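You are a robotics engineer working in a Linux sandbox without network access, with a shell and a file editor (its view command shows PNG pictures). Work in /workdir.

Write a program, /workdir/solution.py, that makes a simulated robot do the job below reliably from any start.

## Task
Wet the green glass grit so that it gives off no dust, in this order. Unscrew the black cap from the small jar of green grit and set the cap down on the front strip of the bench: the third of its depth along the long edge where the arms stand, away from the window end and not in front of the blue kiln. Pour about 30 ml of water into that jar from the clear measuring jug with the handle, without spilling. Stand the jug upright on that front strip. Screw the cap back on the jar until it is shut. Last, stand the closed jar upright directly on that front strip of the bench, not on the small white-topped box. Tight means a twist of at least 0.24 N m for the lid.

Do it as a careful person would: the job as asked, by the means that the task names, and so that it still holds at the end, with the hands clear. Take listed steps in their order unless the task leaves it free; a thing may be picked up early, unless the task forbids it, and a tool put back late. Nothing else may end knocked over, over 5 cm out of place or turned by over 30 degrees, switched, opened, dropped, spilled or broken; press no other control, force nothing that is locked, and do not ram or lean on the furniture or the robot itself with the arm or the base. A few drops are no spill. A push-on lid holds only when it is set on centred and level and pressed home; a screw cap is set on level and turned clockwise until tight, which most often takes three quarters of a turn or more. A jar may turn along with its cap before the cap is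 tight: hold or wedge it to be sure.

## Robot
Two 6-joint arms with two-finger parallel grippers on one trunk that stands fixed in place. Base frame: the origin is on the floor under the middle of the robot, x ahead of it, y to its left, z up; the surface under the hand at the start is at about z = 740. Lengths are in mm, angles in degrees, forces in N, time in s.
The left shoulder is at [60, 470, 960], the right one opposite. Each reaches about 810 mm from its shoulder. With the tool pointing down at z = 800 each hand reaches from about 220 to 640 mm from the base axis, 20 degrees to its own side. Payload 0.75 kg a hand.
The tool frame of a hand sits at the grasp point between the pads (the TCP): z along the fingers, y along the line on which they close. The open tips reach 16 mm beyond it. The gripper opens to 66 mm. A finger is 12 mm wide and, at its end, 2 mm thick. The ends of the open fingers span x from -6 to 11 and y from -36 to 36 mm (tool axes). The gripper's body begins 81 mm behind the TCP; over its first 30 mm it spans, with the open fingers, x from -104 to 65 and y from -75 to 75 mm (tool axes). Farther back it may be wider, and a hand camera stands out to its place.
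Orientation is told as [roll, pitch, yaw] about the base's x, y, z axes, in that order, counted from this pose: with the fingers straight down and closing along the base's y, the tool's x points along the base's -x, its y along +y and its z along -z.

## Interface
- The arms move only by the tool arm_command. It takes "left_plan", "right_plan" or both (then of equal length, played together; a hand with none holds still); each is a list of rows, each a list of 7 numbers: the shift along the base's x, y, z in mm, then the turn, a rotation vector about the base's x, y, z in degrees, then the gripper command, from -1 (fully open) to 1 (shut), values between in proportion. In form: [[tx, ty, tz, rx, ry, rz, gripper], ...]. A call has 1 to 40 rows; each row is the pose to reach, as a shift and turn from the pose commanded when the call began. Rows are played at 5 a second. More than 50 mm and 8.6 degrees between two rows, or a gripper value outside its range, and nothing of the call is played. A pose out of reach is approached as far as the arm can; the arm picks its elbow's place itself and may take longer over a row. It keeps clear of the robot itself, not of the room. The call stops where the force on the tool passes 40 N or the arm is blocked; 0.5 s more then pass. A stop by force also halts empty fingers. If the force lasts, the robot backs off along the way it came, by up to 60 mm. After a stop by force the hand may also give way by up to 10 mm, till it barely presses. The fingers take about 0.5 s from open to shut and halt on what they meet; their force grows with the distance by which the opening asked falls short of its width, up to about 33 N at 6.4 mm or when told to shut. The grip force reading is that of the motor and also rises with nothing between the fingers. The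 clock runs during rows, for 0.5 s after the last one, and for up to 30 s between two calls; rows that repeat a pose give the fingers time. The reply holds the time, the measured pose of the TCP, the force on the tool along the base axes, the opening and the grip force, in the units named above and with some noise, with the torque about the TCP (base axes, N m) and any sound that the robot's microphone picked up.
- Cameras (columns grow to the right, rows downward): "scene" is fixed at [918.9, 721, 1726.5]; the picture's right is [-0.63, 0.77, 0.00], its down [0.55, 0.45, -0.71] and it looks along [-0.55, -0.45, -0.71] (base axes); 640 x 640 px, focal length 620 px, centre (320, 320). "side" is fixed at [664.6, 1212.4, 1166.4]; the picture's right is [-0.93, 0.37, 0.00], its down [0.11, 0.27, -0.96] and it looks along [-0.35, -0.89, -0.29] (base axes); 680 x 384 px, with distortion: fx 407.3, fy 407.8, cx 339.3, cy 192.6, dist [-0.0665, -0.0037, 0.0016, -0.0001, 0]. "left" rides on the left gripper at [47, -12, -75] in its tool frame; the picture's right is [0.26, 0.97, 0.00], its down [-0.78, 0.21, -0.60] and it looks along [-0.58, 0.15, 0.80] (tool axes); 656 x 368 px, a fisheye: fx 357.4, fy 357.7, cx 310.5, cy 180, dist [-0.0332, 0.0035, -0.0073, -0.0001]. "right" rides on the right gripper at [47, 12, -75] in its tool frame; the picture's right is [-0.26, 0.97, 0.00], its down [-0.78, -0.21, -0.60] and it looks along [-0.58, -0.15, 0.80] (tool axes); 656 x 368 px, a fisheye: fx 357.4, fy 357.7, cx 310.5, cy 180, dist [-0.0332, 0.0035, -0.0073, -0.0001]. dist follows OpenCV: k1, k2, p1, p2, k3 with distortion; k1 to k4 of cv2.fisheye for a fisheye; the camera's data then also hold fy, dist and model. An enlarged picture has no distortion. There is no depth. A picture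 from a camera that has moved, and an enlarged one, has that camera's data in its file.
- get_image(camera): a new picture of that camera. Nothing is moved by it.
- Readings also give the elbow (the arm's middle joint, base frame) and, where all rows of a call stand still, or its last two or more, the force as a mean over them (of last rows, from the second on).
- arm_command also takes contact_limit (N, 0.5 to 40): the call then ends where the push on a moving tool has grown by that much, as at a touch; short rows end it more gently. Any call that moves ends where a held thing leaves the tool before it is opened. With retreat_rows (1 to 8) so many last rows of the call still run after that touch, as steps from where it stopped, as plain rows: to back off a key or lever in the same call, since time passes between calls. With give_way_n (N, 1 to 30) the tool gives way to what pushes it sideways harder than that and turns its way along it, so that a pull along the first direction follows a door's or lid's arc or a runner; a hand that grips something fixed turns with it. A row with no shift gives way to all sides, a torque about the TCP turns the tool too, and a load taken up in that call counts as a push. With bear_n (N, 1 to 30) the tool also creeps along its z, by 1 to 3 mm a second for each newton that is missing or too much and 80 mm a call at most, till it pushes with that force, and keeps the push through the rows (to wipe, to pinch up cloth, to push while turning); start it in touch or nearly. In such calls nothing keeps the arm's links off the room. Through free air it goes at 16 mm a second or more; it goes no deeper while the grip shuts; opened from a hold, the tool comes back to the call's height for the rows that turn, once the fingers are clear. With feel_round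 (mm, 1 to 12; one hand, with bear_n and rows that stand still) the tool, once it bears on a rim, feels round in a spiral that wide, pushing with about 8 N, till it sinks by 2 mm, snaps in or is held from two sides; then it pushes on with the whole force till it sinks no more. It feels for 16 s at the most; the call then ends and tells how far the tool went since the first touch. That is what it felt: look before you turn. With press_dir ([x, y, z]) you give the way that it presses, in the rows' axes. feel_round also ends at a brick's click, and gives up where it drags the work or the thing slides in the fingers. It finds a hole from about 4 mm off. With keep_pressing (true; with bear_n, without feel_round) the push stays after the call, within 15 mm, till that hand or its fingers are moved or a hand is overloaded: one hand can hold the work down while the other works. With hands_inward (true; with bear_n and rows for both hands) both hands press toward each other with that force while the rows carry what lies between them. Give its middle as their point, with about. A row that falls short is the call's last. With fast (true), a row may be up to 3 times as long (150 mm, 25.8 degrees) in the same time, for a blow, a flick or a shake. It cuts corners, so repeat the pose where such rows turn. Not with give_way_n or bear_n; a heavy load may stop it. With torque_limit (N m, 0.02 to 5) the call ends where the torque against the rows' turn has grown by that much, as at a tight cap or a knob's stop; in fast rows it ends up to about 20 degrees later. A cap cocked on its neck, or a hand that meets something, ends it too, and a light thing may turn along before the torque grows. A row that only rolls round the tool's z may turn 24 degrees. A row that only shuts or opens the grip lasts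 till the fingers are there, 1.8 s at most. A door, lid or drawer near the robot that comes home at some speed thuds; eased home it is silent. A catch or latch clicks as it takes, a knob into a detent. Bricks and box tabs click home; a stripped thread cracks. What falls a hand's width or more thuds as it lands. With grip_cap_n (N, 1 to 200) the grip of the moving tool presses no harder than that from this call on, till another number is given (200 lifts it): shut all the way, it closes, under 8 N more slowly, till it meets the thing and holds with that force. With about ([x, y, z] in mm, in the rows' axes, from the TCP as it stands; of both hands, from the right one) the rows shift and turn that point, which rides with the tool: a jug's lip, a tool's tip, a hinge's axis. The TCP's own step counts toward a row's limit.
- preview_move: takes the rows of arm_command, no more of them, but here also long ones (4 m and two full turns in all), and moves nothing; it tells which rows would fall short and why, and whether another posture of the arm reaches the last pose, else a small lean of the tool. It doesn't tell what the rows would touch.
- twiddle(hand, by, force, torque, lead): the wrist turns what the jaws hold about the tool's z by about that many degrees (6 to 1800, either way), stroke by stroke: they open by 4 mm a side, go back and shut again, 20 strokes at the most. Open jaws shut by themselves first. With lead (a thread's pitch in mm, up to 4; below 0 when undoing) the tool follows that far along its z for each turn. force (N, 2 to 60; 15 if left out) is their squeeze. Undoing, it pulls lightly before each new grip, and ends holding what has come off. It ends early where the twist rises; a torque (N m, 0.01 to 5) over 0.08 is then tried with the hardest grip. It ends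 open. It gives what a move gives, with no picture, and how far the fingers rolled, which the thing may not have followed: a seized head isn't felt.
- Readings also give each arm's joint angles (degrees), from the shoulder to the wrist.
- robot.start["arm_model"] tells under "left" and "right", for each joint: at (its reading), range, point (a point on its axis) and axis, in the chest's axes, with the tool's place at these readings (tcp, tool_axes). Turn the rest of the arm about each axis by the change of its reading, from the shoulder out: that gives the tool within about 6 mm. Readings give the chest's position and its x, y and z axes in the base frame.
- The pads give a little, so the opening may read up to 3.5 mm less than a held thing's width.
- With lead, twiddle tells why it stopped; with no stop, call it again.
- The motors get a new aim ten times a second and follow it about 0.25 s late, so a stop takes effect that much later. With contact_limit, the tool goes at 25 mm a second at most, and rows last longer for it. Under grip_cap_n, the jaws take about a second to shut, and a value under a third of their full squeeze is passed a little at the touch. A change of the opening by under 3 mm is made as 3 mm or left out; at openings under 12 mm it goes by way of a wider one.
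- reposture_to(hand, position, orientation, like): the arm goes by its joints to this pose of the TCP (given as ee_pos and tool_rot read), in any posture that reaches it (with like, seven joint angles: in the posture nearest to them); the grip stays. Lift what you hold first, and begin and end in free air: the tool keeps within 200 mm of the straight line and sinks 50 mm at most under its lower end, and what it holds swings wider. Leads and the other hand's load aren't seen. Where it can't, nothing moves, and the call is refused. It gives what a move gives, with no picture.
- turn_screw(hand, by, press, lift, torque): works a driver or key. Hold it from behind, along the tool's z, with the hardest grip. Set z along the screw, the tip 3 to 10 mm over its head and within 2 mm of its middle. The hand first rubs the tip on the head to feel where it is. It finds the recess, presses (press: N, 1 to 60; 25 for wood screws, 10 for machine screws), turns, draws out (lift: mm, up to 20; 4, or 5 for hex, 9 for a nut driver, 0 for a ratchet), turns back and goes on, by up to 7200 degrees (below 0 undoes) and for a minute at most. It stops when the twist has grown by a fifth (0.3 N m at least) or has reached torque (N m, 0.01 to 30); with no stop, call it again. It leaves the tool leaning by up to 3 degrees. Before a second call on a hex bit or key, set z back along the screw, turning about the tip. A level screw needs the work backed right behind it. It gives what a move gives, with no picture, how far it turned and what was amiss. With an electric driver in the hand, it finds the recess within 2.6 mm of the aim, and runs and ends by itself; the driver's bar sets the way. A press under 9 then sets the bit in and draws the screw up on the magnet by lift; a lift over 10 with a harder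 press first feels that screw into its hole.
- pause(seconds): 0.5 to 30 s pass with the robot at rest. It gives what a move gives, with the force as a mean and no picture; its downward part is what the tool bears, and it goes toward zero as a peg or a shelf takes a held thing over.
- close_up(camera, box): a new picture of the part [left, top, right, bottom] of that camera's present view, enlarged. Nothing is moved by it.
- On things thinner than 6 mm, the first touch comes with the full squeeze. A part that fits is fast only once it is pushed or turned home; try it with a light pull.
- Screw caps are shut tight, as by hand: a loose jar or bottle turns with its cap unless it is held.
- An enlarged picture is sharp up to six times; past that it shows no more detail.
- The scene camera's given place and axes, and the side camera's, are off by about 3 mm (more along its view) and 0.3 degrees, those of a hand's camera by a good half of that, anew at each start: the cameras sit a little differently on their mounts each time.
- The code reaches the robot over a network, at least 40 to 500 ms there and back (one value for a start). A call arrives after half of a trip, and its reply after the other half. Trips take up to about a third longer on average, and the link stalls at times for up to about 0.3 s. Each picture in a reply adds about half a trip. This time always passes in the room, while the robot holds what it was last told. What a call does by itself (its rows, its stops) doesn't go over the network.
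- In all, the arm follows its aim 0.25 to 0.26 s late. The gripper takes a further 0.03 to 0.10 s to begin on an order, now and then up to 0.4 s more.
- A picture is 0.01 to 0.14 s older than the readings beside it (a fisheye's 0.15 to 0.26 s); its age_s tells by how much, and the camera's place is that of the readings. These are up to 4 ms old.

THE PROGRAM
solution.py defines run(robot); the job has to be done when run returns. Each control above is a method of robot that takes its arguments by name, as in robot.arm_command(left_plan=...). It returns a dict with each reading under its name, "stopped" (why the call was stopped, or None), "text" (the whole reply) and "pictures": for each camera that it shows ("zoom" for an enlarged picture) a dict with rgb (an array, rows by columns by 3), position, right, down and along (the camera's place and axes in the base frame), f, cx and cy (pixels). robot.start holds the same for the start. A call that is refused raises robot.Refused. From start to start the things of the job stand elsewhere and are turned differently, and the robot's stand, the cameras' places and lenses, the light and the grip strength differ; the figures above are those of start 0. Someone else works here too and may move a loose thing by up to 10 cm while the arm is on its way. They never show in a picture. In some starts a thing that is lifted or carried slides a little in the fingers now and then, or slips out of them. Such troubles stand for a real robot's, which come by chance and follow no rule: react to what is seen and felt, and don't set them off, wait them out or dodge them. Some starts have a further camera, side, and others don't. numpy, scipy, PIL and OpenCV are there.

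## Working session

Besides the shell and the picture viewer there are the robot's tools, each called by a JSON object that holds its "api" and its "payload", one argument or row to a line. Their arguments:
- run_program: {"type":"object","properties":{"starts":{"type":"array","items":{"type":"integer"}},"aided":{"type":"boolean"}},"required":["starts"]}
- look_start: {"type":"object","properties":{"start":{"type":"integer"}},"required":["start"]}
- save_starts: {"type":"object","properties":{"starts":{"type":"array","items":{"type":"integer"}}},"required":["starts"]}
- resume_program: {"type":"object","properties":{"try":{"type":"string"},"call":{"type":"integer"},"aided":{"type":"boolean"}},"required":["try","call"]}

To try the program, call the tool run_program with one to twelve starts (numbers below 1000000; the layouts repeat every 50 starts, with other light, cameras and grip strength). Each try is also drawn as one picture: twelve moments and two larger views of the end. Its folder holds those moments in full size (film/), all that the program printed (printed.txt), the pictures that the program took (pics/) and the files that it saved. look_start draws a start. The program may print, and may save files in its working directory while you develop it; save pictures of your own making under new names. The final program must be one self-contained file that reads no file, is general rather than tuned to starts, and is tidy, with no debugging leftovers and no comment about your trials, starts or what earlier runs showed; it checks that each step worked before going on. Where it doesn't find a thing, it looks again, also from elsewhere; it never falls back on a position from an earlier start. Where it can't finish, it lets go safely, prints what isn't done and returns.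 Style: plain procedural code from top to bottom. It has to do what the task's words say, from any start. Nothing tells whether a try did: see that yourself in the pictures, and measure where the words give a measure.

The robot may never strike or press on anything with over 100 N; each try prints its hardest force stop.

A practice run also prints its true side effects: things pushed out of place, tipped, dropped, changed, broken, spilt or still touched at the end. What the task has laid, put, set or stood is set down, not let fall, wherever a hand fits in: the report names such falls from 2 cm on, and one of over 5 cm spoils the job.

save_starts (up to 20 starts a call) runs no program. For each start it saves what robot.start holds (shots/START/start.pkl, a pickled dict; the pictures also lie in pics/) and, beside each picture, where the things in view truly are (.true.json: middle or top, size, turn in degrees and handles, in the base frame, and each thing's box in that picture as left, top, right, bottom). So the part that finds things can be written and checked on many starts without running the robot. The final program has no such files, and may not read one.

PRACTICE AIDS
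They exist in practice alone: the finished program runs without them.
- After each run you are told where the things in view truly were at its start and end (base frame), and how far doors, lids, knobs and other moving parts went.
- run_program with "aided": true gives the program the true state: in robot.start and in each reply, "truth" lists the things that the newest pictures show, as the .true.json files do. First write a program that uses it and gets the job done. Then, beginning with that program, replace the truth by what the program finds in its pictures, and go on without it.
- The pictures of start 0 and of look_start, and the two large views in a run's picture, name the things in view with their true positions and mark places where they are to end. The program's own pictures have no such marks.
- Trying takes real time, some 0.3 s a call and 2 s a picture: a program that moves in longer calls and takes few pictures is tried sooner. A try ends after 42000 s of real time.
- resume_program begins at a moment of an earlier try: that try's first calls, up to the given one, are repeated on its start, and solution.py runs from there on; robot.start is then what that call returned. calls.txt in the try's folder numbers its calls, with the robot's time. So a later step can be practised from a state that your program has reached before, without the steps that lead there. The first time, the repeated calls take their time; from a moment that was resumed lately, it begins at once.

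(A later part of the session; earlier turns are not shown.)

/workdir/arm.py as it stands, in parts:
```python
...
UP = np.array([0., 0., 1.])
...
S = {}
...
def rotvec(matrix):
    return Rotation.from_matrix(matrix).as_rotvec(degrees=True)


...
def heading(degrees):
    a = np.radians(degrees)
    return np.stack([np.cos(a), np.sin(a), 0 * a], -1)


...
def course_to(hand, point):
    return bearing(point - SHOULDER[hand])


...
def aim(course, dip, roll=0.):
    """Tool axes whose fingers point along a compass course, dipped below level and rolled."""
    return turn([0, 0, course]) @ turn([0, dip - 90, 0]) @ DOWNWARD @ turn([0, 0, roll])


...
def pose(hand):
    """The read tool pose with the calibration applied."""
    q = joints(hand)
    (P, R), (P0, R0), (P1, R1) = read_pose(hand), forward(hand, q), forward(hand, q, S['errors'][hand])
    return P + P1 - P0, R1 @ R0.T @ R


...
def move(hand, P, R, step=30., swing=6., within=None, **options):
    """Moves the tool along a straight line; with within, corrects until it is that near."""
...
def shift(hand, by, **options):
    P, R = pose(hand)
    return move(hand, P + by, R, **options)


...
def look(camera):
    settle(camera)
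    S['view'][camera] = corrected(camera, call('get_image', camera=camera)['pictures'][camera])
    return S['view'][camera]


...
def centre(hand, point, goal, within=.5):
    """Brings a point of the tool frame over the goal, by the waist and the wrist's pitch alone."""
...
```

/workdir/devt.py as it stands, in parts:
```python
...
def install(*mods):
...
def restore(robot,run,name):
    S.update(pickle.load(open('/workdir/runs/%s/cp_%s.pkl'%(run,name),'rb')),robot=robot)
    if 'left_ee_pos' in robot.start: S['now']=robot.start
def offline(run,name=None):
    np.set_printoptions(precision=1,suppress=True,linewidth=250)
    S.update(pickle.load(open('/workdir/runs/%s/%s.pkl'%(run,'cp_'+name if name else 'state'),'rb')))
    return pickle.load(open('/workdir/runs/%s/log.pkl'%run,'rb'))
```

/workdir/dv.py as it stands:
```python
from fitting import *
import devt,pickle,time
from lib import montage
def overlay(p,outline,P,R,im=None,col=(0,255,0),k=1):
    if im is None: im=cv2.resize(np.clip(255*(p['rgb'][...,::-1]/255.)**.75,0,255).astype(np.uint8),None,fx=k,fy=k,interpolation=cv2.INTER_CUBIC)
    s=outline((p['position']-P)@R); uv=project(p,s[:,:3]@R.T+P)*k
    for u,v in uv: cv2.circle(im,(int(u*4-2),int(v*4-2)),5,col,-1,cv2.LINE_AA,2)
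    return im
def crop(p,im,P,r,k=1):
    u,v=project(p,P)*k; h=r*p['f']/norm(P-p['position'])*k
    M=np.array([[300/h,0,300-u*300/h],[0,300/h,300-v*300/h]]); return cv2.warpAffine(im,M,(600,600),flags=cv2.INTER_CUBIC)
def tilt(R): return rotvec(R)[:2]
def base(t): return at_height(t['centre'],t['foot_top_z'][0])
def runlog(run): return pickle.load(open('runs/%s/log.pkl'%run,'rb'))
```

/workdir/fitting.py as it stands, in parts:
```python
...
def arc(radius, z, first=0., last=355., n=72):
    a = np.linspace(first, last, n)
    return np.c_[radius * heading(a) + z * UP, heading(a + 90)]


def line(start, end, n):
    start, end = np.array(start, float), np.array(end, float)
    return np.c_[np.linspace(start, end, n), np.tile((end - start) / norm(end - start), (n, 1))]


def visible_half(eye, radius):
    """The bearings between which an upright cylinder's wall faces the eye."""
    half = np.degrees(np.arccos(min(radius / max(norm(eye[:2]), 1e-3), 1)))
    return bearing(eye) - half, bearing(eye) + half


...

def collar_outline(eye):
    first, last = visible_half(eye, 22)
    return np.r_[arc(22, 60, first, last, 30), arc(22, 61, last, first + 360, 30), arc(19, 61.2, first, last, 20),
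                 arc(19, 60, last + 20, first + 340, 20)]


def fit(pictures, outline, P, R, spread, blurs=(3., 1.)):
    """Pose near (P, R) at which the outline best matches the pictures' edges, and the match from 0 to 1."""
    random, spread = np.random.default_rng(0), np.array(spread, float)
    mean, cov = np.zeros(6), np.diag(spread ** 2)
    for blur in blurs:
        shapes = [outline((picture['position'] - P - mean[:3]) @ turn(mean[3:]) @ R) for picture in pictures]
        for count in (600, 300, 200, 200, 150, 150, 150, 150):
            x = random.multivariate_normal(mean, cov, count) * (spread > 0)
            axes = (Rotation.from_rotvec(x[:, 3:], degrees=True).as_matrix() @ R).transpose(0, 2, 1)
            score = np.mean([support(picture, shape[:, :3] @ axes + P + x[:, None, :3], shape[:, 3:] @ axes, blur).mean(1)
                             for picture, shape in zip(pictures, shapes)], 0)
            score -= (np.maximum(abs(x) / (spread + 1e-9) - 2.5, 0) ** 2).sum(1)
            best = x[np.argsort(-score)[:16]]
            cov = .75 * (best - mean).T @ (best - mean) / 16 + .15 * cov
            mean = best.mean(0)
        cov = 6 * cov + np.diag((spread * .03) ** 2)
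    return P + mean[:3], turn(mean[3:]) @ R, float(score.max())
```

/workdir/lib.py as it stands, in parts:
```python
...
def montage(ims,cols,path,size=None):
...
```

```bash
cd /workdir; cut -c1-190 runs/020_start0/out.txt
```

```text
         true  jar [384, -101, 843, -90, 0]  lid [386, -99, 900, -125, 0]  jug [434, 177, 812, 57, 0]  box [380, -100, 773, -90, 0]
left collar [ 382.4 -101.5  806.2] 0.6830112357448508
205 231.2 r move<body              [ 409.7 -106.2  907.3] q [  46.8   33.7   69.8   -2.    77.6 -127.4] F [-4.4, -5.9, -3.5] [0.42, -0.2, 0.03] o 42.3
         true  lid [413, -106, 895, -170, 1]
cap [ 2.5 -0.4 18.6] [-3.2  0.6  0. ] 0.7415501797687358
collar [ 415.1 -108.6  842.9] 0.42684706626525964
OFFSET [0, 0, 0]
207 234.3 r move<body              [ 413.7 -107.5  934.2] q [  46.2   33.3   65.3   -1.5   82.9 -127.5] F [12.5, 13.6, 1.6] [-0.37, 0.18, -0.05] o 42.3
         true  lid [417, -108, 922, -170, 1]
208 235.5 r centre<body            [ 413.4 -107.7  933. ] q [  46.2   33.3   65.6   -1.4   82.7 -127.5] F [9.8, 11.1, -0.4] [0.09, -0.26, -0.01] o 42.3
209 236.8 r centre<body            [ 411.9 -108.5  932.3] q [  46.2   33.3   65.8   -1.3   83.  -128. ] F [7.8, 7.9, -1.9] [0.18, -0.29, 0.01] o 42.3
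         true  lid [415, -109, 920, -170, 1]
210 238.0 r centre<body            [ 412.7 -109.3  932. ] q [  46.1   33.3   65.9   -1.3   82.9 -127.9] F [13.2, 14.1, 1.1] [-0.31, 0.17, 0.0] o 42.3
211 239.2 r centre<body            [ 412.7 -109.1  932.2] q [  46.1   33.2   65.9   -1.2   82.8 -127.9] F [4.1, 4.5, -3.0] [-0.15, -0.01, 0.01] o 42.3
212 240.5 r centre<body            [ 412.9 -108.6  933.1] q [  46.1   33.2   65.8   -1.2   82.8 -127.9] F [5.2, 4.8, -1.9] [-0.18, 0.04, 0.03] o 42.3
left 0.3599179096936817
   cap by reading [ 0.2 -0.3 71.5]
   cap by left [  5.6 -10.6  40.8] 0.51
214 242.0 r move<body              [ 413.1 -107.5  930.1] q [  46.2   33.2   66.4   -1.4   81.8 -127.7] F [6.3, 4.4, 5.3] [-0.25, 0.37, 0.02] o 42.3
         true  lid [416, -108, 918, -170, 1]
   cap by reading [ 0.5  0.9 68.6]
   cap by left [ 0.3 -0.3 60.5] 0.29 {'name': 'lid', 'centre': [416.0, -108.0, 918.0], 'size': [44.0, 44.0, 13.0], 'yaw': -170.0, 'tilt': 1, 'foot_top_z': [911.0, 925.0]}
216 243.7 r move<shift             [ 411.4 -108.7  943.5] q [  46.2   32.3   65.4   -1.3   83.7 -127.7] F [-5.3, -5.0, -6.1] [0.19, -0.34, -0.01] o 42.3
         true  lid [415, -109, 932, -170, 1]
OFFSET [1.2, 0, 0]
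217 245.0 r move<body              [ 413.6 -106.4  941.4] q [  46.2   32.2   65.8   -1.2   82.3 -127.7] F [9.5, 12.1, 4.1] [-0.37, 0.21, -0.04] o 42.3
         true  lid [417, -106, 930, -170, 0]
218 246.2 r centre<body            [ 413.4 -107.2  940.7] q [  46.2   32.2   66.    -1.3   82.3 -127.7] F [9.8, 10.8, 1.4] [0.16, -0.02, -0.03] o 42.3
219 247.4 r centre<body            [ 412.6 -109.9  940.6] q [  46.1   32.2   66.    -1.3   83.  -127.9] F [-3.6, -4.0, -2.9] [-0.22, 0.05, -0.03] o 42.3
         true  lid [416, -110, 929, -170, 1]
220 248.7 r centre<body            [ 413.9 -108.5  941.2] q [  46.    32.2   66.    -1.3   82.5 -127.9] F [5.6, 6.1, 1.8] [-0.39, 0.24, -0.03] o 42.3
         true  lid [417, -108, 929, -170, 0]
left 0.2736654955697877
   cap by reading [ 1.5  0.  79.6]
   cap by left [-10.3  -2.9  84.5] 0.14
222 251.3 r move<body              [ 414.  -109.2  930.8] q [  46.    32.2   68.    -1.4   80.1 -127.9] F [1.9, 2.4, 4.7] [-0.25, 0.37, -0.02] o 42.3
         true  lid [417, -109, 919, -170, 0]
   cap by reading [ 1.6 -0.6 69.2]
   cap by left [ 0.4  0.3 61.5] 0.28 {'name': 'lid', 'centre': [417.0, -109.0, 919.0], 'size': [44.0, 44.0, 13.0], 'yaw': -170.0, 'tilt': 0, 'foot_top_z': [912.0, 926.0]}
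224 253.0 r move<shift             [ 413.6 -109.2  938.4] q [  46.    32.    66.8   -1.3   81.6 -127.9] F [11.1, 12.4, 3.3] [-0.41, 0.23, 0.05] o 42.3
         true  lid [417, -109, 927, -170, 0]
OFFSET [-1.2, 0, 0]
225 254.3 r move<body              [ 412.8 -109.4  941.6] q [  46.    32.    66.2   -1.3   82.6 -127.9] F [-8.3, -7.8, -5.8] [0.36, -0.22, -0.01] o 42.3
         true  lid [416, -109, 930, -170, 0]
226 255.5 r centre<body            [ 412.3 -108.9  942.7] q [  46.1   32.    66.    -1.2   82.9 -128.1] F [-0.7, -0.9, -0.8] [-0.14, 0.25, 0.0] o 42.3
227 256.7 r centre<body            [ 411.9 -108.4  943.4] q [  46.2   32.    65.9   -1.2   83.  -128.4] F [-2.2, -2.6, -2.6] [-0.04, 0.12, -0.01] o 42.3
         true  lid [415, -108, 932, -169, 0]
228 258.0 r centre<body            [ 412.2 -108.   943.6] q [  46.2   32.    65.8   -1.2   82.9 -128.3] F [-3.6, -3.1, -2.7] [0.1, -0.28, 0.04] o 42.3
229 259.2 r centre<body            [ 410.2 -108.5  943.7] q [  46.3   32.    65.8   -1.2   83.4 -128.2] F [-8.1, -9.6, -5.1] [0.38, -0.23, 0.01] o 42.3
230 260.4 r centre<body            [ 411.  -107.6  944.4] q [  46.3   32.    65.7   -1.2   83.2 -128.2] F [-1.0, 0.4, 0.4] [-0.39, 0.2, -0.01] o 42.3
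231 261.7 r centre<body            [ 411.9 -108.1  944.3] q [  46.2   32.    65.7   -1.3   83.2 -127.9] F [-2.0, -3.1, -2.2] [0.22, -0.01, 0.01] o 42.3
left 1.0113956900539234
   cap by reading [-0.6  0.4 82.8]
   cap by left [-11.4   4.7  81.4] 0.15
233 264.7 r move<body              [ 410.5 -109.   930.5] q [  46.3   32.1   68.1   -1.4   80.6 -128. ] F [1.9, 2.0, 5.8] [-0.24, 0.36, 0.04] o 42.3
         true  lid [414, -109, 919, -170, 0]
   cap by reading [-2.  -0.5 69. ]
   cap by left [ 0.9 -0.3 60.9] 0.28 {'name': 'lid', 'centre': [414.0, -109.0, 919.0], 'size': [44.0, 44.0, 13.0], 'yaw': -170.0, 'tilt': 0, 'foot_top_z': [912.0, 925.0]}
235 267.0 r move<shift             [ 410.1 -108.7  938.4] q [  46.3   32.1   66.5   -1.3   82.6 -128. ] F [8.3, 8.1, 0.8] [-0.22, 0.07, 0.02] o 42.3
         true  lid [413, -109, 927, -170, 1]
OFFSET [0, 1.2, 0]
236 268.3 r move<body              [ 412.3 -107.8  938.5] q [  46.2   32.1   66.5   -1.2   82.  -127.9] F [10.2, 11.5, 2.9] [-0.38, 0.22, 0.06] o 42.3
         true  lid [416, -108, 927, -170, 0]
left 0.4716515809067383
   cap by reading [-0.2  0.8 76.9]
   cap by left [-1.  -2.3 75.5] 0.07
238 270.6 r move<body              [ 412.5 -108.3  933. ] q [  46.2   32.1   67.6   -1.2   80.7 -128. ] F [-0.3, -0.1, 4.3] [-0.24, 0.38, -0.01] o 42.3
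         true  lid [416, -108, 921, -170, 0]
   cap by reading [ 0.   0.3 71.4]
   cap by left [ 0.9  0.2 61.4] 0.28 {'name': 'lid', 'centre': [416.0, -108.0, 921.0], 'size': [44.0, 44.0, 13.0], 'yaw': -170.0, 'tilt': 0, 'foot_top_z': [914.0, 927.0]}
240 273.0 r move<shift             [ 412.5 -108.   941. ] q [  46.2   32.1   66.    -1.2   82.6 -128. ] F [6.5, 8.8, 0.9] [-0.26, 0.1, -0.03] o 42.3
         true  lid [416, -108, 929, -170, 0]
OFFSET [0, -1.2, 0]
241 274.4 r move<body              [ 412.9 -108.4  941.2] q [  46.1   32.1   66.    -1.3   82.7 -127.6] F [8.4, 10.2, 2.9] [-0.33, 0.19, -0.03] o 42.3
242 275.6 r centre<body            [ 412.5 -109.   940.4] q [  46.1   32.1   66.2   -1.3   82.6 -127.6] F [8.8, 9.5, 1.7] [0.13, -0.01, -0.05] o 42.3
243 276.9 r centre<body            [ 412.  -110.2  939.1] q [  46.    32.1   66.5   -1.2   82.6 -127.7] F [5.2, 6.7, -1.0] [0.1, -0.26, 0.01] o 42.3
         true  lid [415, -110, 927, -170, 0]
244 278.1 r centre<body            [ 412.  -110.2  940.1] q [  46.    32.1   66.3   -1.2   82.8 -127.7] F [1.3, 2.7, -1.2] [-0.01, -0.14, 0.02] o 42.3
245 279.4 r centre<body            [ 412.3 -110.4  940.2] q [  46.    32.1   66.3   -1.3   82.8 -127.7] F [6.8, 7.6, 1.2] [-0.25, 0.11, -0.01] o 42.3
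246 280.6 r centre<body            [ 413.  -109.3  940.3] q [  46.    32.1   66.3   -1.2   82.4 -127.7] F [6.6, 7.5, 0.8] [-0.35, 0.19, 0.0] o 42.3
247 281.8 r centre<body            [ 412.7 -110.   940.6] q [  46.    32.    66.3   -1.3   82.7 -127.7] F [0.8, 1.5, -0.9] [-0.34, 0.16, -0.03] o 42.3
         true  lid [416, -110, 929, -170, 0]
left 0.6550604776526515
   cap by reading [ 0.2 -1.6 79.1]
   cap by left [-11.4   6.5  81.7] 0.15
249 284.4 r move<body              [ 412.  -108.5  933.2] q [  46.2   32.    67.8   -1.2   80.7 -127.5] F [2.4, 2.4, 5.3] [-0.21, 0.32, 0.0] o 42.3
         true  lid [415, -109, 921, -170, 0]
   cap by reading [-0.4  0.1 71.6]
   cap by left [ 1.  -0.5 60.7] 0.28 {'name': 'lid', 'centre': [415.0, -109.0, 921.0], 'size': [44.0, 44.0, 13.0], 'yaw': -170.0, 'tilt': 0, 'foot_top_z': [914.0, 928.0]}
251 286.1 r move<shift             [ 412.5 -108.1  942.8] q [  46.1   32.1   65.8   -1.2   82.8 -127.5] F [0.9, 2.2, -1.6] [0.35, -0.16, -0.05] o 42.3
         true  lid [416, -108, 931, -170, 0]
OFFSET [2.2, 0, 0]
252 287.4 r move<body              [ 411.8 -109.3  938.2] q [  46.1   32.    66.7   -1.2   82.2 -127.9] F [2.6, 3.9, 0.4] [-0.37, 0.19, -0.05] o 42.3
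         true  lid [415, -109, 926, -170, 0]
253 288.6 r centre<body            [ 414.3 -109.5  938.7] q [  45.9   32.    66.6   -1.2   81.8 -128.1] F [-2.5, -1.5, -2.0] [-0.33, 0.14, -0.02] o 42.3
         true  lid [418, -109, 927, -170, 0]
254 289.9 r centre<body            [ 415.9 -107.7  939.2] q [  45.9   32.    66.6   -1.2   81.2 -128.1] F [3.8, 4.6, 1.5] [-0.36, 0.19, 0.04] o 42.3
255 291.1 r centre<body            [ 414.5 -109.6  939.7] q [  45.9   32.    66.5   -1.3   82.  -128.1] F [-8.5, -8.1, -5.5] [0.33, -0.26, 0.02] o 42.3
256 292.3 r centre<body            [ 414.7 -109.   940.1] q [  45.9   32.    66.4   -1.2   81.8 -128.1] F [-2.8, -2.1, -2.1] [-0.38, 0.21, 0.01] o 42.3
left 0.39121440414999364
   cap by reading [ 2.3 -0.4 78.6]
   cap by left [-10.6   7.1  82.8] 0.16
258 294.9 r move<body              [ 415.2 -107.2  930.5] q [  46.    32.4   67.6   -1.2   79.9 -128. ] F [2.0, 2.7, 5.0] [-0.21, 0.35, -0.01] o 42.3
         true  lid [418, -107, 918, -170, 1]
   cap by reading [ 2.8  1.5 69. ]
   cap by left [ 1.  -0.5 60.6] 0.28 {'name': 'lid', 'centre': [418.0, -107.0, 918.0], 'size': [44.0, 44.0, 13.0], 'yaw': -170.0, 'tilt': 1, 'foot_top_z': [912.0, 925.0]}
260 296.6 r move<shift             [ 414.9 -107.8  937.5] q [  46.    32.4   66.2   -1.1   81.8 -128.1] F [6.8, 7.2, -0.3] [-0.16, -0.03, -0.02] o 42.3
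         true  lid [418, -108, 925, -170, 0]
OFFSET [0, -2.2, 0]
261 297.9 r move<body              [ 412.  -108.7  936.5] q [  46.2   32.3   66.5   -1.4   82.2 -127.9] F [-2.5, -4.0, -4.0] [0.34, -0.2, 0.01] o 42.3
         true  lid [415, -109, 925, -170, 0]
262 299.1 r centre<body            [ 412.4 -109.2  936.9] q [  46.1   32.3   66.5   -1.4   82.3 -127.8] F [-3.9, -4.4, -5.8] [0.2, -0.35, 0.07] o 42.3
263 300.4 r centre<body            [ 412.8 -111.9  938.2] q [  45.9   32.3   66.3   -1.4   83.  -127.8] F [-5.8, -6.1, -5.4] [0.39, -0.22, 0.03] o 42.3
         true  lid [416, -112, 926, -170, 1]
264 301.6 r centre<body            [ 413.2 -110.9  938.4] q [  46.    32.3   66.3   -1.4   82.7 -127.8] F [6.4, 6.1, 0.5] [-0.42, 0.2, 0.02] o 42.3
265 302.9 r centre<body            [ 412.9 -110.4  938.6] q [  46.    32.3   66.3   -1.3   82.7 -127.8] F [-5.1, -5.8, -6.2] [0.21, -0.37, 0.04] o 42.3
left 0.378042653769189
   cap by reading [ 0.3 -2.  77.1]
         true  lid [416, -110, 927, -170, 1]
   cap by left [-0.5 -2.7 74.9] 0.07
267 305.2 r move<body              [ 412.1 -110.6  933.1] q [  46.1   32.2   67.3   -1.4   81.6 -128. ] F [4.2, 5.3, 4.9] [-0.25, 0.37, -0.04] o 42.3
         true  lid [415, -111, 921, -170, 1]
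   cap by reading [-0.4 -2.2 71.6]
   cap by left [-0.6 -2.4 75.4] 0.06 {'name': 'lid', 'centre': [415.0, -111.0, 921.0], 'size': [44.0, 44.0, 13.0], 'yaw': -170.0, 'tilt': 1, 'foot_top_z': [914.0, 928.0]}
269 307.6 r move<shift             [ 411.9 -110.4  941. ] q [  46.1   32.2   66.    -1.4   83.3 -128. ] F [-6.4, -5.2, -5.6] [0.24, -0.39, 0.01] o 42.3
         true  lid [415, -111, 929, -170, 1]
```

```bash
cd /workdir && python3 - <<'EOF'
s=open('fitting.py').read()
s=s.replace("""                             for picture, shape in zip(pictures, shapes)], 0)
""","""                             for picture, shape in zip(pictures, shapes)], 0)
            score -= (np.maximum(abs(x) / (spread + 1e-9) - 2.5, 0) ** 2).sum(1)
""")
open('fitting.py','w').write(s)
EOF
cat > t6.py <<'EOF'
from dv import *
L=devt.offline('020_start0'); ims=[]
e=L[1]; p=e['picture']; t=e['truth']; P,Rt=e['poses']['right']
J,R,s=fit([p],collar_outline,base(t['green frit jar']),np.eye(3),[2,2,1,0,0,0])
C,Rc,s2=fit([p],cap_outline,base(t['lid']),np.eye(3),[2,2,2,2,2,0])
print(J,s,C,rotvec(Rc),s2,base(t['green frit jar']),base(t['lid']))
cv2.imwrite('view/a.png',overlay(p,cap_outline,C,Rc,overlay(p,collar_outline,J,R,k=2),(0,0,255),k=2))
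EOF
python3 t6.py
```

```text
[ 386.9 -105.4  808.5] 0.12805068814320347 [ 412.4 -106.6  888.7] [-3.3  0.7  0. ] 0.7417761083087736 [ 384. -101.  806.] [ 413. -106.  889.]
```

View /workdir/view/a.png

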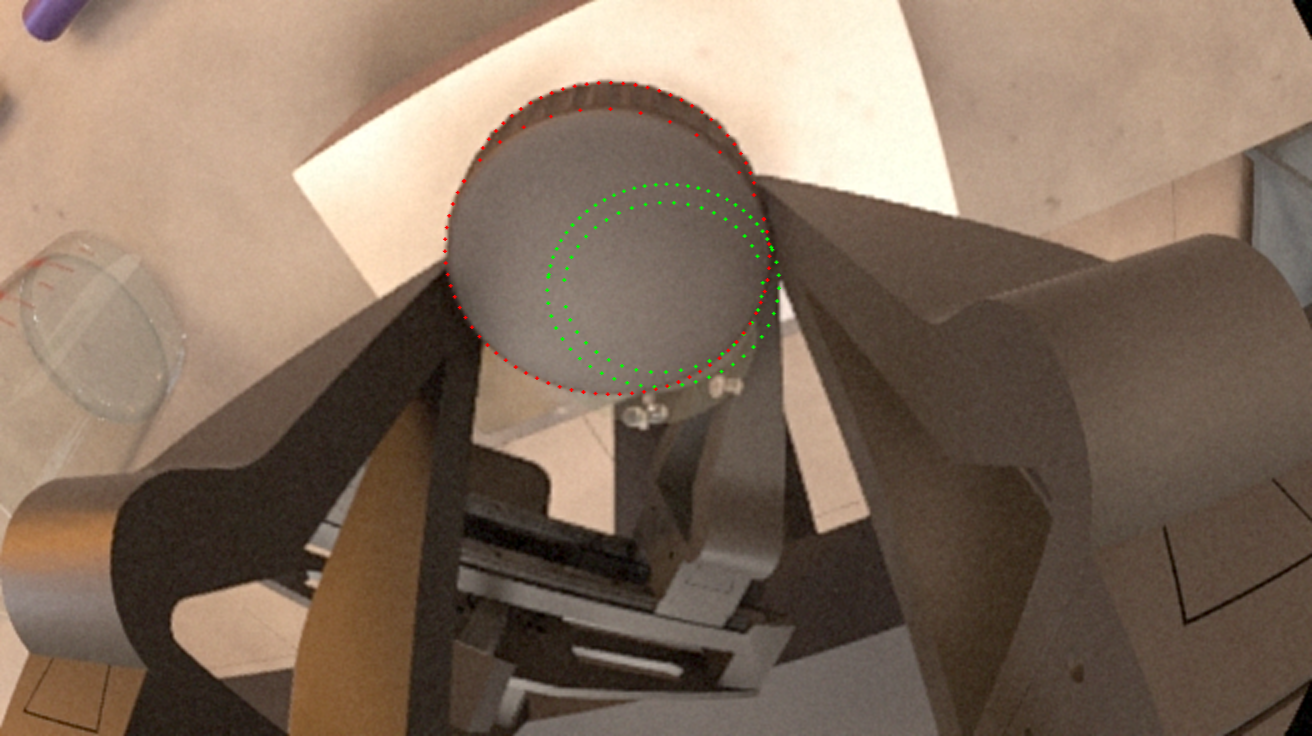

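```bash
cd /workdir && cat > solution.py <<'EOF'
import sys; sys.path.insert(0,'/workdir')
import arm, see, job0, devt
from fitting import *
def body():
    call=arm.call; look=arm.look; zoom=arm.zoom
    jar=S['jar']; R=aim(course_to('right',jar),90,-160)
    lp=look('left'); JL,_,s=fit([lp],collar_outline,jar,np.eye(3),[2,2,1,0,0,0]); print('left collar',JL,s)
    move('right',jar+106*UP-32*R[:,0],R)
    p=look('right'); P,Rt=pose('right')
    C,Rc,s=fit([p],cap_outline,P-18*UP,np.eye(3),[2,2,2,2,2,0]); cap=Rt.T@(C-P); print('cap',cap,rotvec(Rc),s)
    J,_,s=fit([p],collar_outline,jar,np.eye(3),[2,2,1,0,0,0]); print('collar',J,s)
    if s<.35: return
    def tell():
        P,Rt=pose('right'); lp=look('left'); Cl,_,s=fit([lp],cap_outline,JL+P+Rt@cap-J,np.eye(3),[1,1,1,0,0,0])
        print('   CAP by reading',P+Rt@cap-J,'by left',Cl-JL,round(s,2),S['truth']['lid']['centre'],S['truth']['lid']['tilt'],S['truth']['green frit jar']['centre'])
    for off in ([0,0,0],[1.2,0,0],[-1.2,0,0],[0,1.2,0],[0,-1.2,0],[2.4,0,0]):
        print('OFFSET',off)
        move('right',J+77*UP-R@cap,R,step=10)
        centre('right',cap,J+off,.6); tell()
        P,Rt=pose('right')
        move('right',J+off+66.5*UP-Rt@cap,Rt,step=2,relax=False); tell()
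        shift('right',14*UP,step=6)
def run(robot):
    devt.restore(robot,'016_start0','over'); devt.install(see,job0); devt.dev(body)
EOF
```

```text
(no output)
```

{"api": "resume_program", "payload": {
  "try": "016_start0",
  "call": 203,
  "aided": true
}}

```text
start 0: the program ran to its end; ended at 230 s after 3 calls; force stops 0; side effects: frit jar green is still touched; frit jar green/cap is still touched; picture: runs/021_start0/film.png
truly, at the start (base frame, mm): green frit jar middle [380.0, -100.0, 842.0], turned -90.0 degrees; lid middle [380.0, -100.0, 876.0], turned -90.0 degrees; bench front strip top [400.0, 200.0, 740.0], turned -90.0 degrees; measuring jug middle [354.0, 216.0, 812.0], turned -63.0 degrees; dark lens box middle [380.0, -100.0, 773.0], turned -90.0 degrees; ultraviolet lamp slider middle [555.0, 21.0, 769.0], slid to -0.0 (shut 0.0, open 8.0); ultraviolet hand lamp middle [555.0, 23.0, 754.0], turned -90.0 degrees
truly, at the end (base frame, mm): green frit jar middle [384.0, -101.0, 843.0], turned -90.0 degrees; lid middle [360.0, -116.0, 898.0], turned -130.0 degrees; bench front strip top [400.0, 200.0, 740.0], turned -90.0 degrees; measuring jug middle [434.0, 177.0, 812.0], turned 57.0 degrees; dark lens box middle [380.0, -100.0, 773.0], turned -90.0 degrees; ultraviolet lamp slider middle [555.0, 21.0, 769.0], slid to -0.0 (shut 0.0, open 8.0); ultraviolet hand lamp middle [555.0, 23.0, 754.0], turned -90.0 degrees; lid middle [635.0, -95.0, 810.0], turned -90.0 degrees; coral frit jar middle [635.0, -95.0, 776.0], turned -90.0 degrees; quench jar middle [625.0, -180.0, 790.0], turned -90.0 degrees; lid middle [650.0, -30.0, 810.0], turned -90.0 degrees; cobalt frit jar middle [650.0, -30.0,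 776.0], turned -90.0 degrees; scrap glass tin middle [600.0, -285.0, 770.0], turned -90.0 degrees; frit dish middle [685.0, 55.0, 753.0], turned -90.0 degrees; lighter button middle [555.0, 287.0, 761.0], slid to -0.0 (shut 0.0, open 6.0); tweezer arm middle [612.0, 253.0, 748.0], turned to -0.0 degrees (shut 0.0, open 5.0)
truly, parts that move: ultraviolet lamp slider slides from 0 (shut) to 8 (open) mm: -0 at the start, -0 to -0 on the way, -0 at the end; lighter button slides from 0 (shut) to 6 (open) mm: -0 at the start, -0 to -0 on the way, -0 at the end; tweezer arm turns from 0 (shut) to 5 (open) degrees: -0 at the start, -0 to -0 on the way, -0 at the end
```

```bash
cd /workdir; grep -v 'centre<\|  true' runs/021_start0/out.txt | cut -c1-150
```

```text
left collar [ 382.4 -101.5  806.2] 0.6830112357448508
205 229.5 r move<body              [ 357.8 -118.1  910.2] q [  50.2   24.5   84.9   -1.5   71.6 -163.8] F [10.1, 9.7, 0.8] [-0.3, 0.21, 0.06] o 42.3
cap [ 2.3 -0.5 19. ] [-3.4 -0.9  0. ] 0.6688428278085591
collar [ 386.  -100.8  807.3] 0.11115676892147708
```

```bash
cd /workdir && sed -i 's/020_start0/021_start0/' t6.py && python3 t6.py
```

```text
[ 386.  -100.8  807.3] 0.11115676892147708 [ 359.6 -116.5  891.4] [-2.  -1.3  0. ] 0.6565354646226662 [ 384. -101.  806.] [ 360. -116.  892.]
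```

View /workdir/view/a.png

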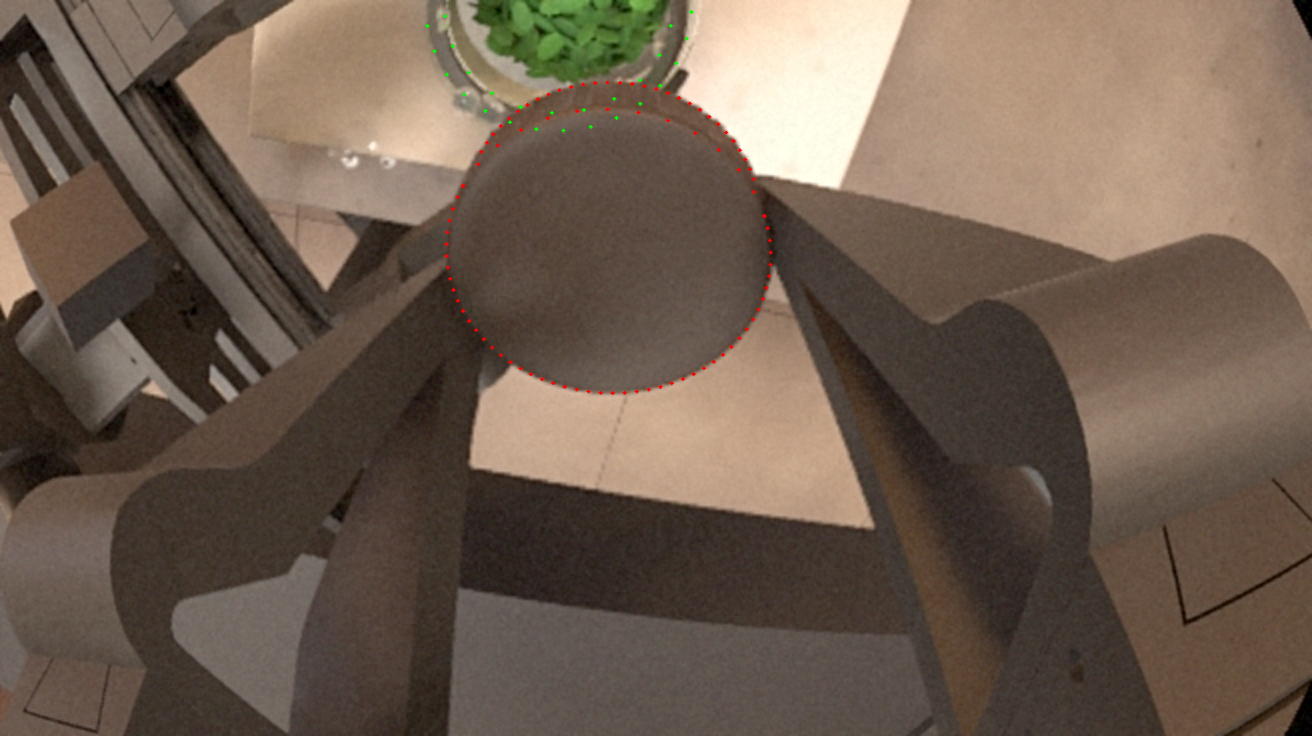

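```bash
cd /workdir && python3 - <<'EOF'
s=open('fitting.py').read()
s=s.replace("""def collar_outline(eye):""","""def skirt_outline(eye):
    \"\"\"What the hand at the jar sees of a cap just over it.\"\"\"
    first, last = visible_half(eye, 22)
    sides = [line(22.1 * heading(a) + UP, 22.1 * heading(a) + 11 * UP, 10) for a in (first, last)]
    return np.concatenate([arc(22.1, .3, first, last, 50)] + sides)


def collar_outline(eye):""")
open('fitting.py','w').write(s)
EOF
cat > solution.py <<'EOF'
import sys; sys.path.insert(0,'/workdir')
import arm, see, job0, devt
from fitting import *
def body():
    call=arm.call; look=arm.look; zoom=arm.zoom
    jar=S['jar']; R=aim(course_to('right',jar),90,-140)
    lp=look('left'); JL,_,s=fit([lp],collar_outline,jar,np.eye(3),[2,2,1,0,0,0]); print('left collar',JL,s)
    p=look('right'); P,Rt=pose('right')
    C,Rc,s=fit([p],cap_outline,P-18*UP,np.eye(3),[2,2,2,2,2,0]); cap=Rt.T@(C-P); print('cap',cap,rotvec(Rc),s)
    J=JL+[0,0,0]
    def tell(spread=1):
        P,Rt=pose('right'); lp=look('left'); Cl,_,s=fit([lp],skirt_outline,JL+P+Rt@cap-J,np.eye(3),[spread]*3+[0,0,0])
        print('   CAP by reading',P+Rt@cap-J,'by left',Cl-JL,round(s,2),S['truth']['lid']['centre'],S['truth']['lid']['tilt'],S['truth']['green frit jar']['centre'])
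        return P+Rt@cap-(Cl-JL)
    move('right',J+80*UP-R@cap,R,step=10); J=tell(2)
    for off in ([0,0,0],[1.2,0,0],[-1.2,0,0],[0,1.2,0],[0,-1.2,0],[2.4,0,0]):
        print('OFFSET',off)
        move('right',J+77*UP-R@cap,R,step=10)
        centre('right',cap,J+off,.6); tell()
        P,Rt=pose('right')
        move('right',J+off+67*UP-Rt@cap,Rt,step=2,relax=False); tell()
        shift('right',14*UP,step=6)
def run(robot):
    devt.restore(robot,'016_start0','over'); devt.install(see,job0); devt.dev(body)
EOF
```

```text
(no output)
```

{"api": "resume_program", "payload": {
  "try": "016_start0",
  "call": 203,
  "aided": true
}}

```text
start 0: the program ran to its end; ended at 291 s after 52 calls; force stops 0; side effects: frit jar green is still touched; frit jar green/cap is still touched; picture: runs/022_start0/film.png
truly, at the start (base frame, mm): green frit jar middle [380.0, -100.0, 842.0], turned -90.0 degrees; lid middle [380.0, -100.0, 876.0], turned -90.0 degrees; bench front strip top [400.0, 200.0, 740.0], turned -90.0 degrees; measuring jug middle [354.0, 216.0, 812.0], turned -63.0 degrees; dark lens box middle [380.0, -100.0, 773.0], turned -90.0 degrees; ultraviolet lamp slider middle [555.0, 21.0, 769.0], slid to -0.0 (shut 0.0, open 8.0); ultraviolet hand lamp middle [555.0, 23.0, 754.0], turned -90.0 degrees
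truly, at the end (base frame, mm): green frit jar middle [382.0, -99.0, 843.0], turned -90.0 degrees; lid middle [387.0, -102.0, 893.0], turned -148.0 degrees; bench front strip top [400.0, 200.0, 740.0], turned -90.0 degrees; measuring jug middle [434.0, 177.0, 812.0], turned 57.0 degrees; dark lens box middle [381.0, -101.0, 773.0], turned -90.0 degrees; ultraviolet lamp slider middle [555.0, 21.0, 769.0], slid to -0.0 (shut 0.0, open 8.0); ultraviolet hand lamp middle [555.0, 23.0, 754.0], turned -90.0 degrees; lid middle [635.0, -95.0, 810.0], turned -90.0 degrees; coral frit jar middle [635.0, -95.0, 776.0], turned -90.0 degrees; quench jar middle [625.0, -180.0, 790.0], turned -90.0 degrees; lid middle [650.0, -30.0, 810.0], turned -90.0 degrees; cobalt frit jar middle [650.0, -30.0, 776.0], turned -90.0 degrees; scrap glass tin middle [600.0, -285.0, 770.0], turned -90.0 degrees; frit dish middle [685.0, 55.0, 753.0], turned -90.0 degrees; lighter button middle [555.0, 287.0, 761.0], slid to -0.0 (shut 0.0, open 6.0); tweezer arm middle [612.0, 253.0, 748.0], turned to -0.0 degrees (shut 0.0, open 5.0)
truly, parts that move: ultraviolet lamp slider slides from 0 (shut) to 8 (open) mm: -0 at the start, -0 to -0 on the way, -0 at the end; lighter button slides from 0 (shut) to 6 (open) mm: -0 at the start, -0 to -0 on the way, -0 at the end; tweezer arm turns from 0 (shut) to 5 (open) degrees: -0 at the start, -0 to -0 on the way, -0 at the end
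```

```bash
cd /workdir; grep -v 'centre<\|  true' runs/022_start0/out.txt | cut -c1-150
```

```text
left collar [ 382.4 -101.5  806.2] 0.6830112357448508
cap [ 2.8 -0.3 18.8] [-2.5 -1.2  0. ] 0.6260459225186582
206 230.9 r move<body              [ 382.3 -102.7  906.1] q [  49.4   30.    76.5   -2.    74.2 -144.6] F [8.1, 8.3, 2.9] [-0.36, 0.2, 0.01] o 42.3
   CAP by reading [ 2.8 -0.6 81.1] by left [ 0.7 -0.4 83.6] 0.59 [385.0, -102.0, 894.0] 1 [384.0, -101.0, 843.0]
OFFSET [0, 0, 0]
208 232.5 r move<body              [ 380.6 -101.9  902.4] q [  49.3   30.    77.2   -1.1   73.4 -144.9] F [-11.2, -11.3, -2.0] [0.24, -0.37, 0.07] o 4
   CAP by reading [-0.  -0.4 79.5] by left [ 0.2 -0.8 79.4] 0.71 [385.0, -102.0, 890.0] 0 [384.0, -101.0, 843.0]
212 237.7 r move<body              [ 381.9 -102.1  889.7] q [  49.2   31.2   77.8   -1.3   71.9 -144.7] F [2.4, 1.6, 8.1] [-0.47, 0.32, -0.05] o 42.3
   CAP by reading [ 0.1  0.3 67.2] by left [ 0.1  0.7 68.2] 0.67 [384.0, -101.0, 878.0] 1 [384.0, -100.0, 842.0]
214 240.1 r move<shift             [ 380.5 -102.5  895.6] q [  49.3   31.1   76.7   -1.1   74.  -144.7] F [-5.3, -5.5, -5.5] [0.28, -0.34, 0.0] o 42.3
OFFSET [1.2, 0, 0]
215 241.3 r move<body              [ 382.1 -101.9  899.9] q [  49.2   30.3   77.3   -1.2   72.8 -144.7] F [10.6, 13.0, 0.6] [-0.31, 0.25, -0.05] o 42.
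   CAP by reading [ 1.3 -0.6 76.4] by left [ 1.3 -0.4 77.6] 0.72 [386.0, -102.0, 888.0] 1 [383.0, -101.0, 843.0]
218 244.9 r move<body              [ 383.7 -102.9  896.7] q [  49.    30.2   78.    -1.4   71.8 -144.8] F [2.6, 2.8, 6.4] [-0.34, 0.34, 0.0] o 42.3
   CAP by reading [ 2.1 -0.3 74.3] by left [ 2.  -0.1 75.6] 0.76 [386.0, -102.0, 886.0] 1 [383.0, -101.0, 843.0]
220 247.2 r move<shift             [ 383.5 -102.6  904.4] q [  49.1   30.2   76.5   -1.4   74.  -144.8] F [3.4, 4.7, -1.9] [-0.15, -0.01, -0.04] o 42.
OFFSET [-1.2, 0, 0]
221 248.4 r move<body              [ 382.5 -102.7  900.1] q [  49.1   30.2   77.4   -1.2   72.9 -145. ] F [10.7, 11.2, 1.9] [-0.38, 0.27, 0.03] o 42.3
   CAP by reading [-1.  -0.2 78.2] by left [-1.  -0.1 79.5] 0.7 [383.0, -101.0, 890.0] 1 [384.0, -100.0, 843.0]
228 257.2 r move<body              [ 381.4 -102.5  896. ] q [  49.2   30.1   78.4   -1.3   71.6 -144.9] F [0.8, 0.9, 5.9] [-0.28, 0.27, -0.01] o 42.3
   CAP by reading [-0.2  0.1 73.6] by left [-0.3  0.  74.7] 0.75 [384.0, -101.0, 885.0] 1 [384.0, -100.0, 843.0]
230 259.5 r move<shift             [ 381.2 -102.6  903.4] q [  49.2   30.1   76.9   -1.3   73.8 -144.9] F [3.0, 4.1, -1.0] [-0.31, 0.12, -0.02] o 42.3
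OFFSET [0, 1.2, 0]
231 260.7 r move<body              [ 382.7 -101.8  902.8] q [  49.1   30.1   77.1   -1.    73.1 -145. ] F [1.9, 3.5, -0.8] [-0.17, 0.01, -0.01] o 42.3
   CAP by reading [-0.3  0.9 79.3] by left [-0.4  1.  80.6] 0.67 [384.0, -101.0, 891.0] 1 [384.0, -100.0, 842.0]
235 265.9 r move<body              [ 380.9 -101.   892.7] q [  49.4   30.6   78.2   -1.3   71.5 -144.5] F [2.5, 2.4, 5.8] [-0.33, 0.27, -0.02] o 42.3
   CAP by reading [-0.8  1.6 70.2] by left [-0.9  0.8 71.5] 0.65 [384.0, -100.0, 881.0] 5 [384.0, -100.0, 843.0]
237 268.4 r move<shift             [ 380.4 -101.3  900.1] q [  49.4   30.4   77.1   -1.1   73.4 -144.7] F [1.4, -0.5, -3.3] [0.12, -0.03, -0.01] o 42.
OFFSET [0, -1.2, 0]
238 269.7 r move<body              [ 381.1 -101.   900. ] q [  49.3   30.3   77.1   -1.1   73.1 -144.8] F [3.3, 3.7, -2.7] [0.0, -0.13, 0.0] o 42.3
   CAP by reading [ 0.5 -0.2 76.9] by left [ 0.4 -2.2 76.3] 0.59 [385.0, -102.0, 888.0] 5 [384.0, -100.0, 842.0]
246 279.6 r move<body              [ 381.6 -102.9  895.8] q [  49.1   30.1   78.3   -1.1   71.7 -145. ] F [4.2, 7.0, 7.2] [-0.24, 0.16, 0.0] o 42.3
   CAP by reading [-0.1 -0.3 73.4] by left [-0.  -0.4 74.8] 0.71 [384.0, -101.0, 885.0] 1 [383.0, -99.0, 843.0]
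248 282.0 r move<shift             [ 380.6 -104.4  902.9] q [  49.2   29.8   77.4   -1.4   73.7 -144.9] F [6.8, 8.7, 0.1] [-0.17, -0.01, -0.01] o 42.3
OFFSET [2.4, 0, 0]
249 283.4 r move<body              [ 382.4 -101.9  903.5] q [  49.2   29.9   77.1   -1.3   73.2 -144.7] F [2.6, 2.3, -0.1] [-0.16, -0.04, 0.0] o 42.3
   CAP by reading [ 2.2  0.1 82.3] by left [ 2.4 -0.2 83.5] 0.51 [387.0, -101.0, 894.0] 1 [382.0, -99.0, 843.0]
253 288.9 r move<body              [ 384.9 -101.9  895.7] q [  48.9   30.2   78.3   -1.1   70.8 -145. ] F [3.4, 4.6, 9.6] [-0.26, 0.26, 0.05] o 42.3
   CAP by reading [ 3.4  0.9 73.2] by left [ 3.4  1.6 75.8] 0.61 [388.0, -100.0, 885.0] 4 [382.0, -99.0, 842.0]
255 291.3 r move<shift             [ 384.2 -103.1  902.8] q [  48.8   30.2   76.8   -1.    73.4 -145.1] F [-4.6, -5.5, -4.5] [0.3, -0.14, -0.02] o 42.
```

```bash
cd /workdir && cat > t6.py <<'EOF'
from dv import *
L=devt.offline('022_start0'); ims=[]
def near_collar(eye):
    first,last=visible_half(eye,22); return np.r_[arc(22,60,first-10,last+10,50),arc(19,61.2,first,last,30)]
for i,e in enumerate(L):
    if e['camera']!='left': continue
    p=e['picture']; t=e['truth']
    J,R,s=fit([p],near_collar,base(t['green frit jar'])-[1.5,.5,0],np.eye(3),[1.5,1.5,1,0,0,0])
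    C,R,s2=fit([p],skirt_outline,base(t['lid'])+[-1.5,0,1.5],np.eye(3),[1,1,1,0,0,0])
    print(i,J,round(s,2),C-J,round(s2,2),base(t['lid'])-base(t['green frit jar']),t['lid']['tilt'],t['green frit jar']['tilt'],e['poses']['left'][0])
    if i>1: ims.append(crop(p,overlay(p,skirt_outline,C,R,overlay(p,near_collar,J,R,k=2),(0,0,255),k=2),J+66*UP,32,2)[120:])
montage(ims[:9],3,'view/a.png',560)
EOF
python3 t6.py
```

```text
0 [ 382.6 -101.8  805.8] 0.71 [ 1.1  3.  89.8] 0.5 [ 2.  2. 87.] 0 0 [381.5 -99.5 844.4]
2 [ 382.5 -101.6  806.1] 0.7 [ 0.5 -0.4 83.7] 0.59 [ 1. -1. 81.] 1 0 [381.5 -99.5 844.4]
3 [ 382.5 -101.4  806.4] 0.71 [ 0.1 -0.9 79.1] 0.71 [ 1. -1. 78.] 0 0 [381.6 -99.5 844.4]
4 [ 382.8 -100.8  806.2] 0.71 [-0.3 -0.1 68.2] 0.67 [ 0. -1. 66.] 1 1 [381.6 -99.3 842.8]
5 [ 381.3 -101.6  807.5] 0.73 [ 2.3 -0.4 76.3] 0.72 [ 3. -1. 75.] 1 1 [ 380.2 -100.6  843.4]
6 [ 382.1 -100.9  807.3] 0.71 [ 2.3 -0.8 74.5] 0.76 [ 3. -1. 73.] 1 0 [380.9 -99.7 843. ]
7 [ 382.2 -100.7  806.9] 0.71 [-0.8 -0.9 78.7] 0.7 [-1. -1. 76.] 1 0 [381.3 -99.6 843. ]
8 [ 382.5 -100.4  806.6] 0.7 [-0.5 -1.1 74.3] 0.75 [ 0. -1. 72.] 1 0 [381.7 -99.3 842.9]
9 [ 382.6 -100.9  806. ] 0.7 [-0.6  0.3 80.8] 0.67 [ 0. -1. 77.] 1 0 [381.8 -99.3 842.9]
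10 [ 382.7 -100.   807.3] 0.73 [-1.1  1.7 63.7] 0.48 [ 0.  0. 66.] 5 1 [382.1 -99.  842.3]
11 [ 382.1 -100.1  807.1] 0.73 [ 0.8 -4.4 74.8] 0.59 [ 1. -2. 74.] 5 0 [381.7 -99.3 842. ]
12 [382.  -99.2 807.2] 0.73 [ 0.4 -2.7 73.8] 0.72 [ 1. -2. 72.] 1 0 [381.7 -98.8 840.3]
13 [381.1 -99.7 807.2] 0.74 [ 3.8 -2.4 82.2] 0.51 [ 5. -2. 81.] 1 0 [380.8 -99.1 840.1]
14 [381. -99. 807.] 0.76 [ 5.  -1.9 74.1] 0.56 [ 6. -1. 71.] 4 0 [381.  -98.9 838.9]
```

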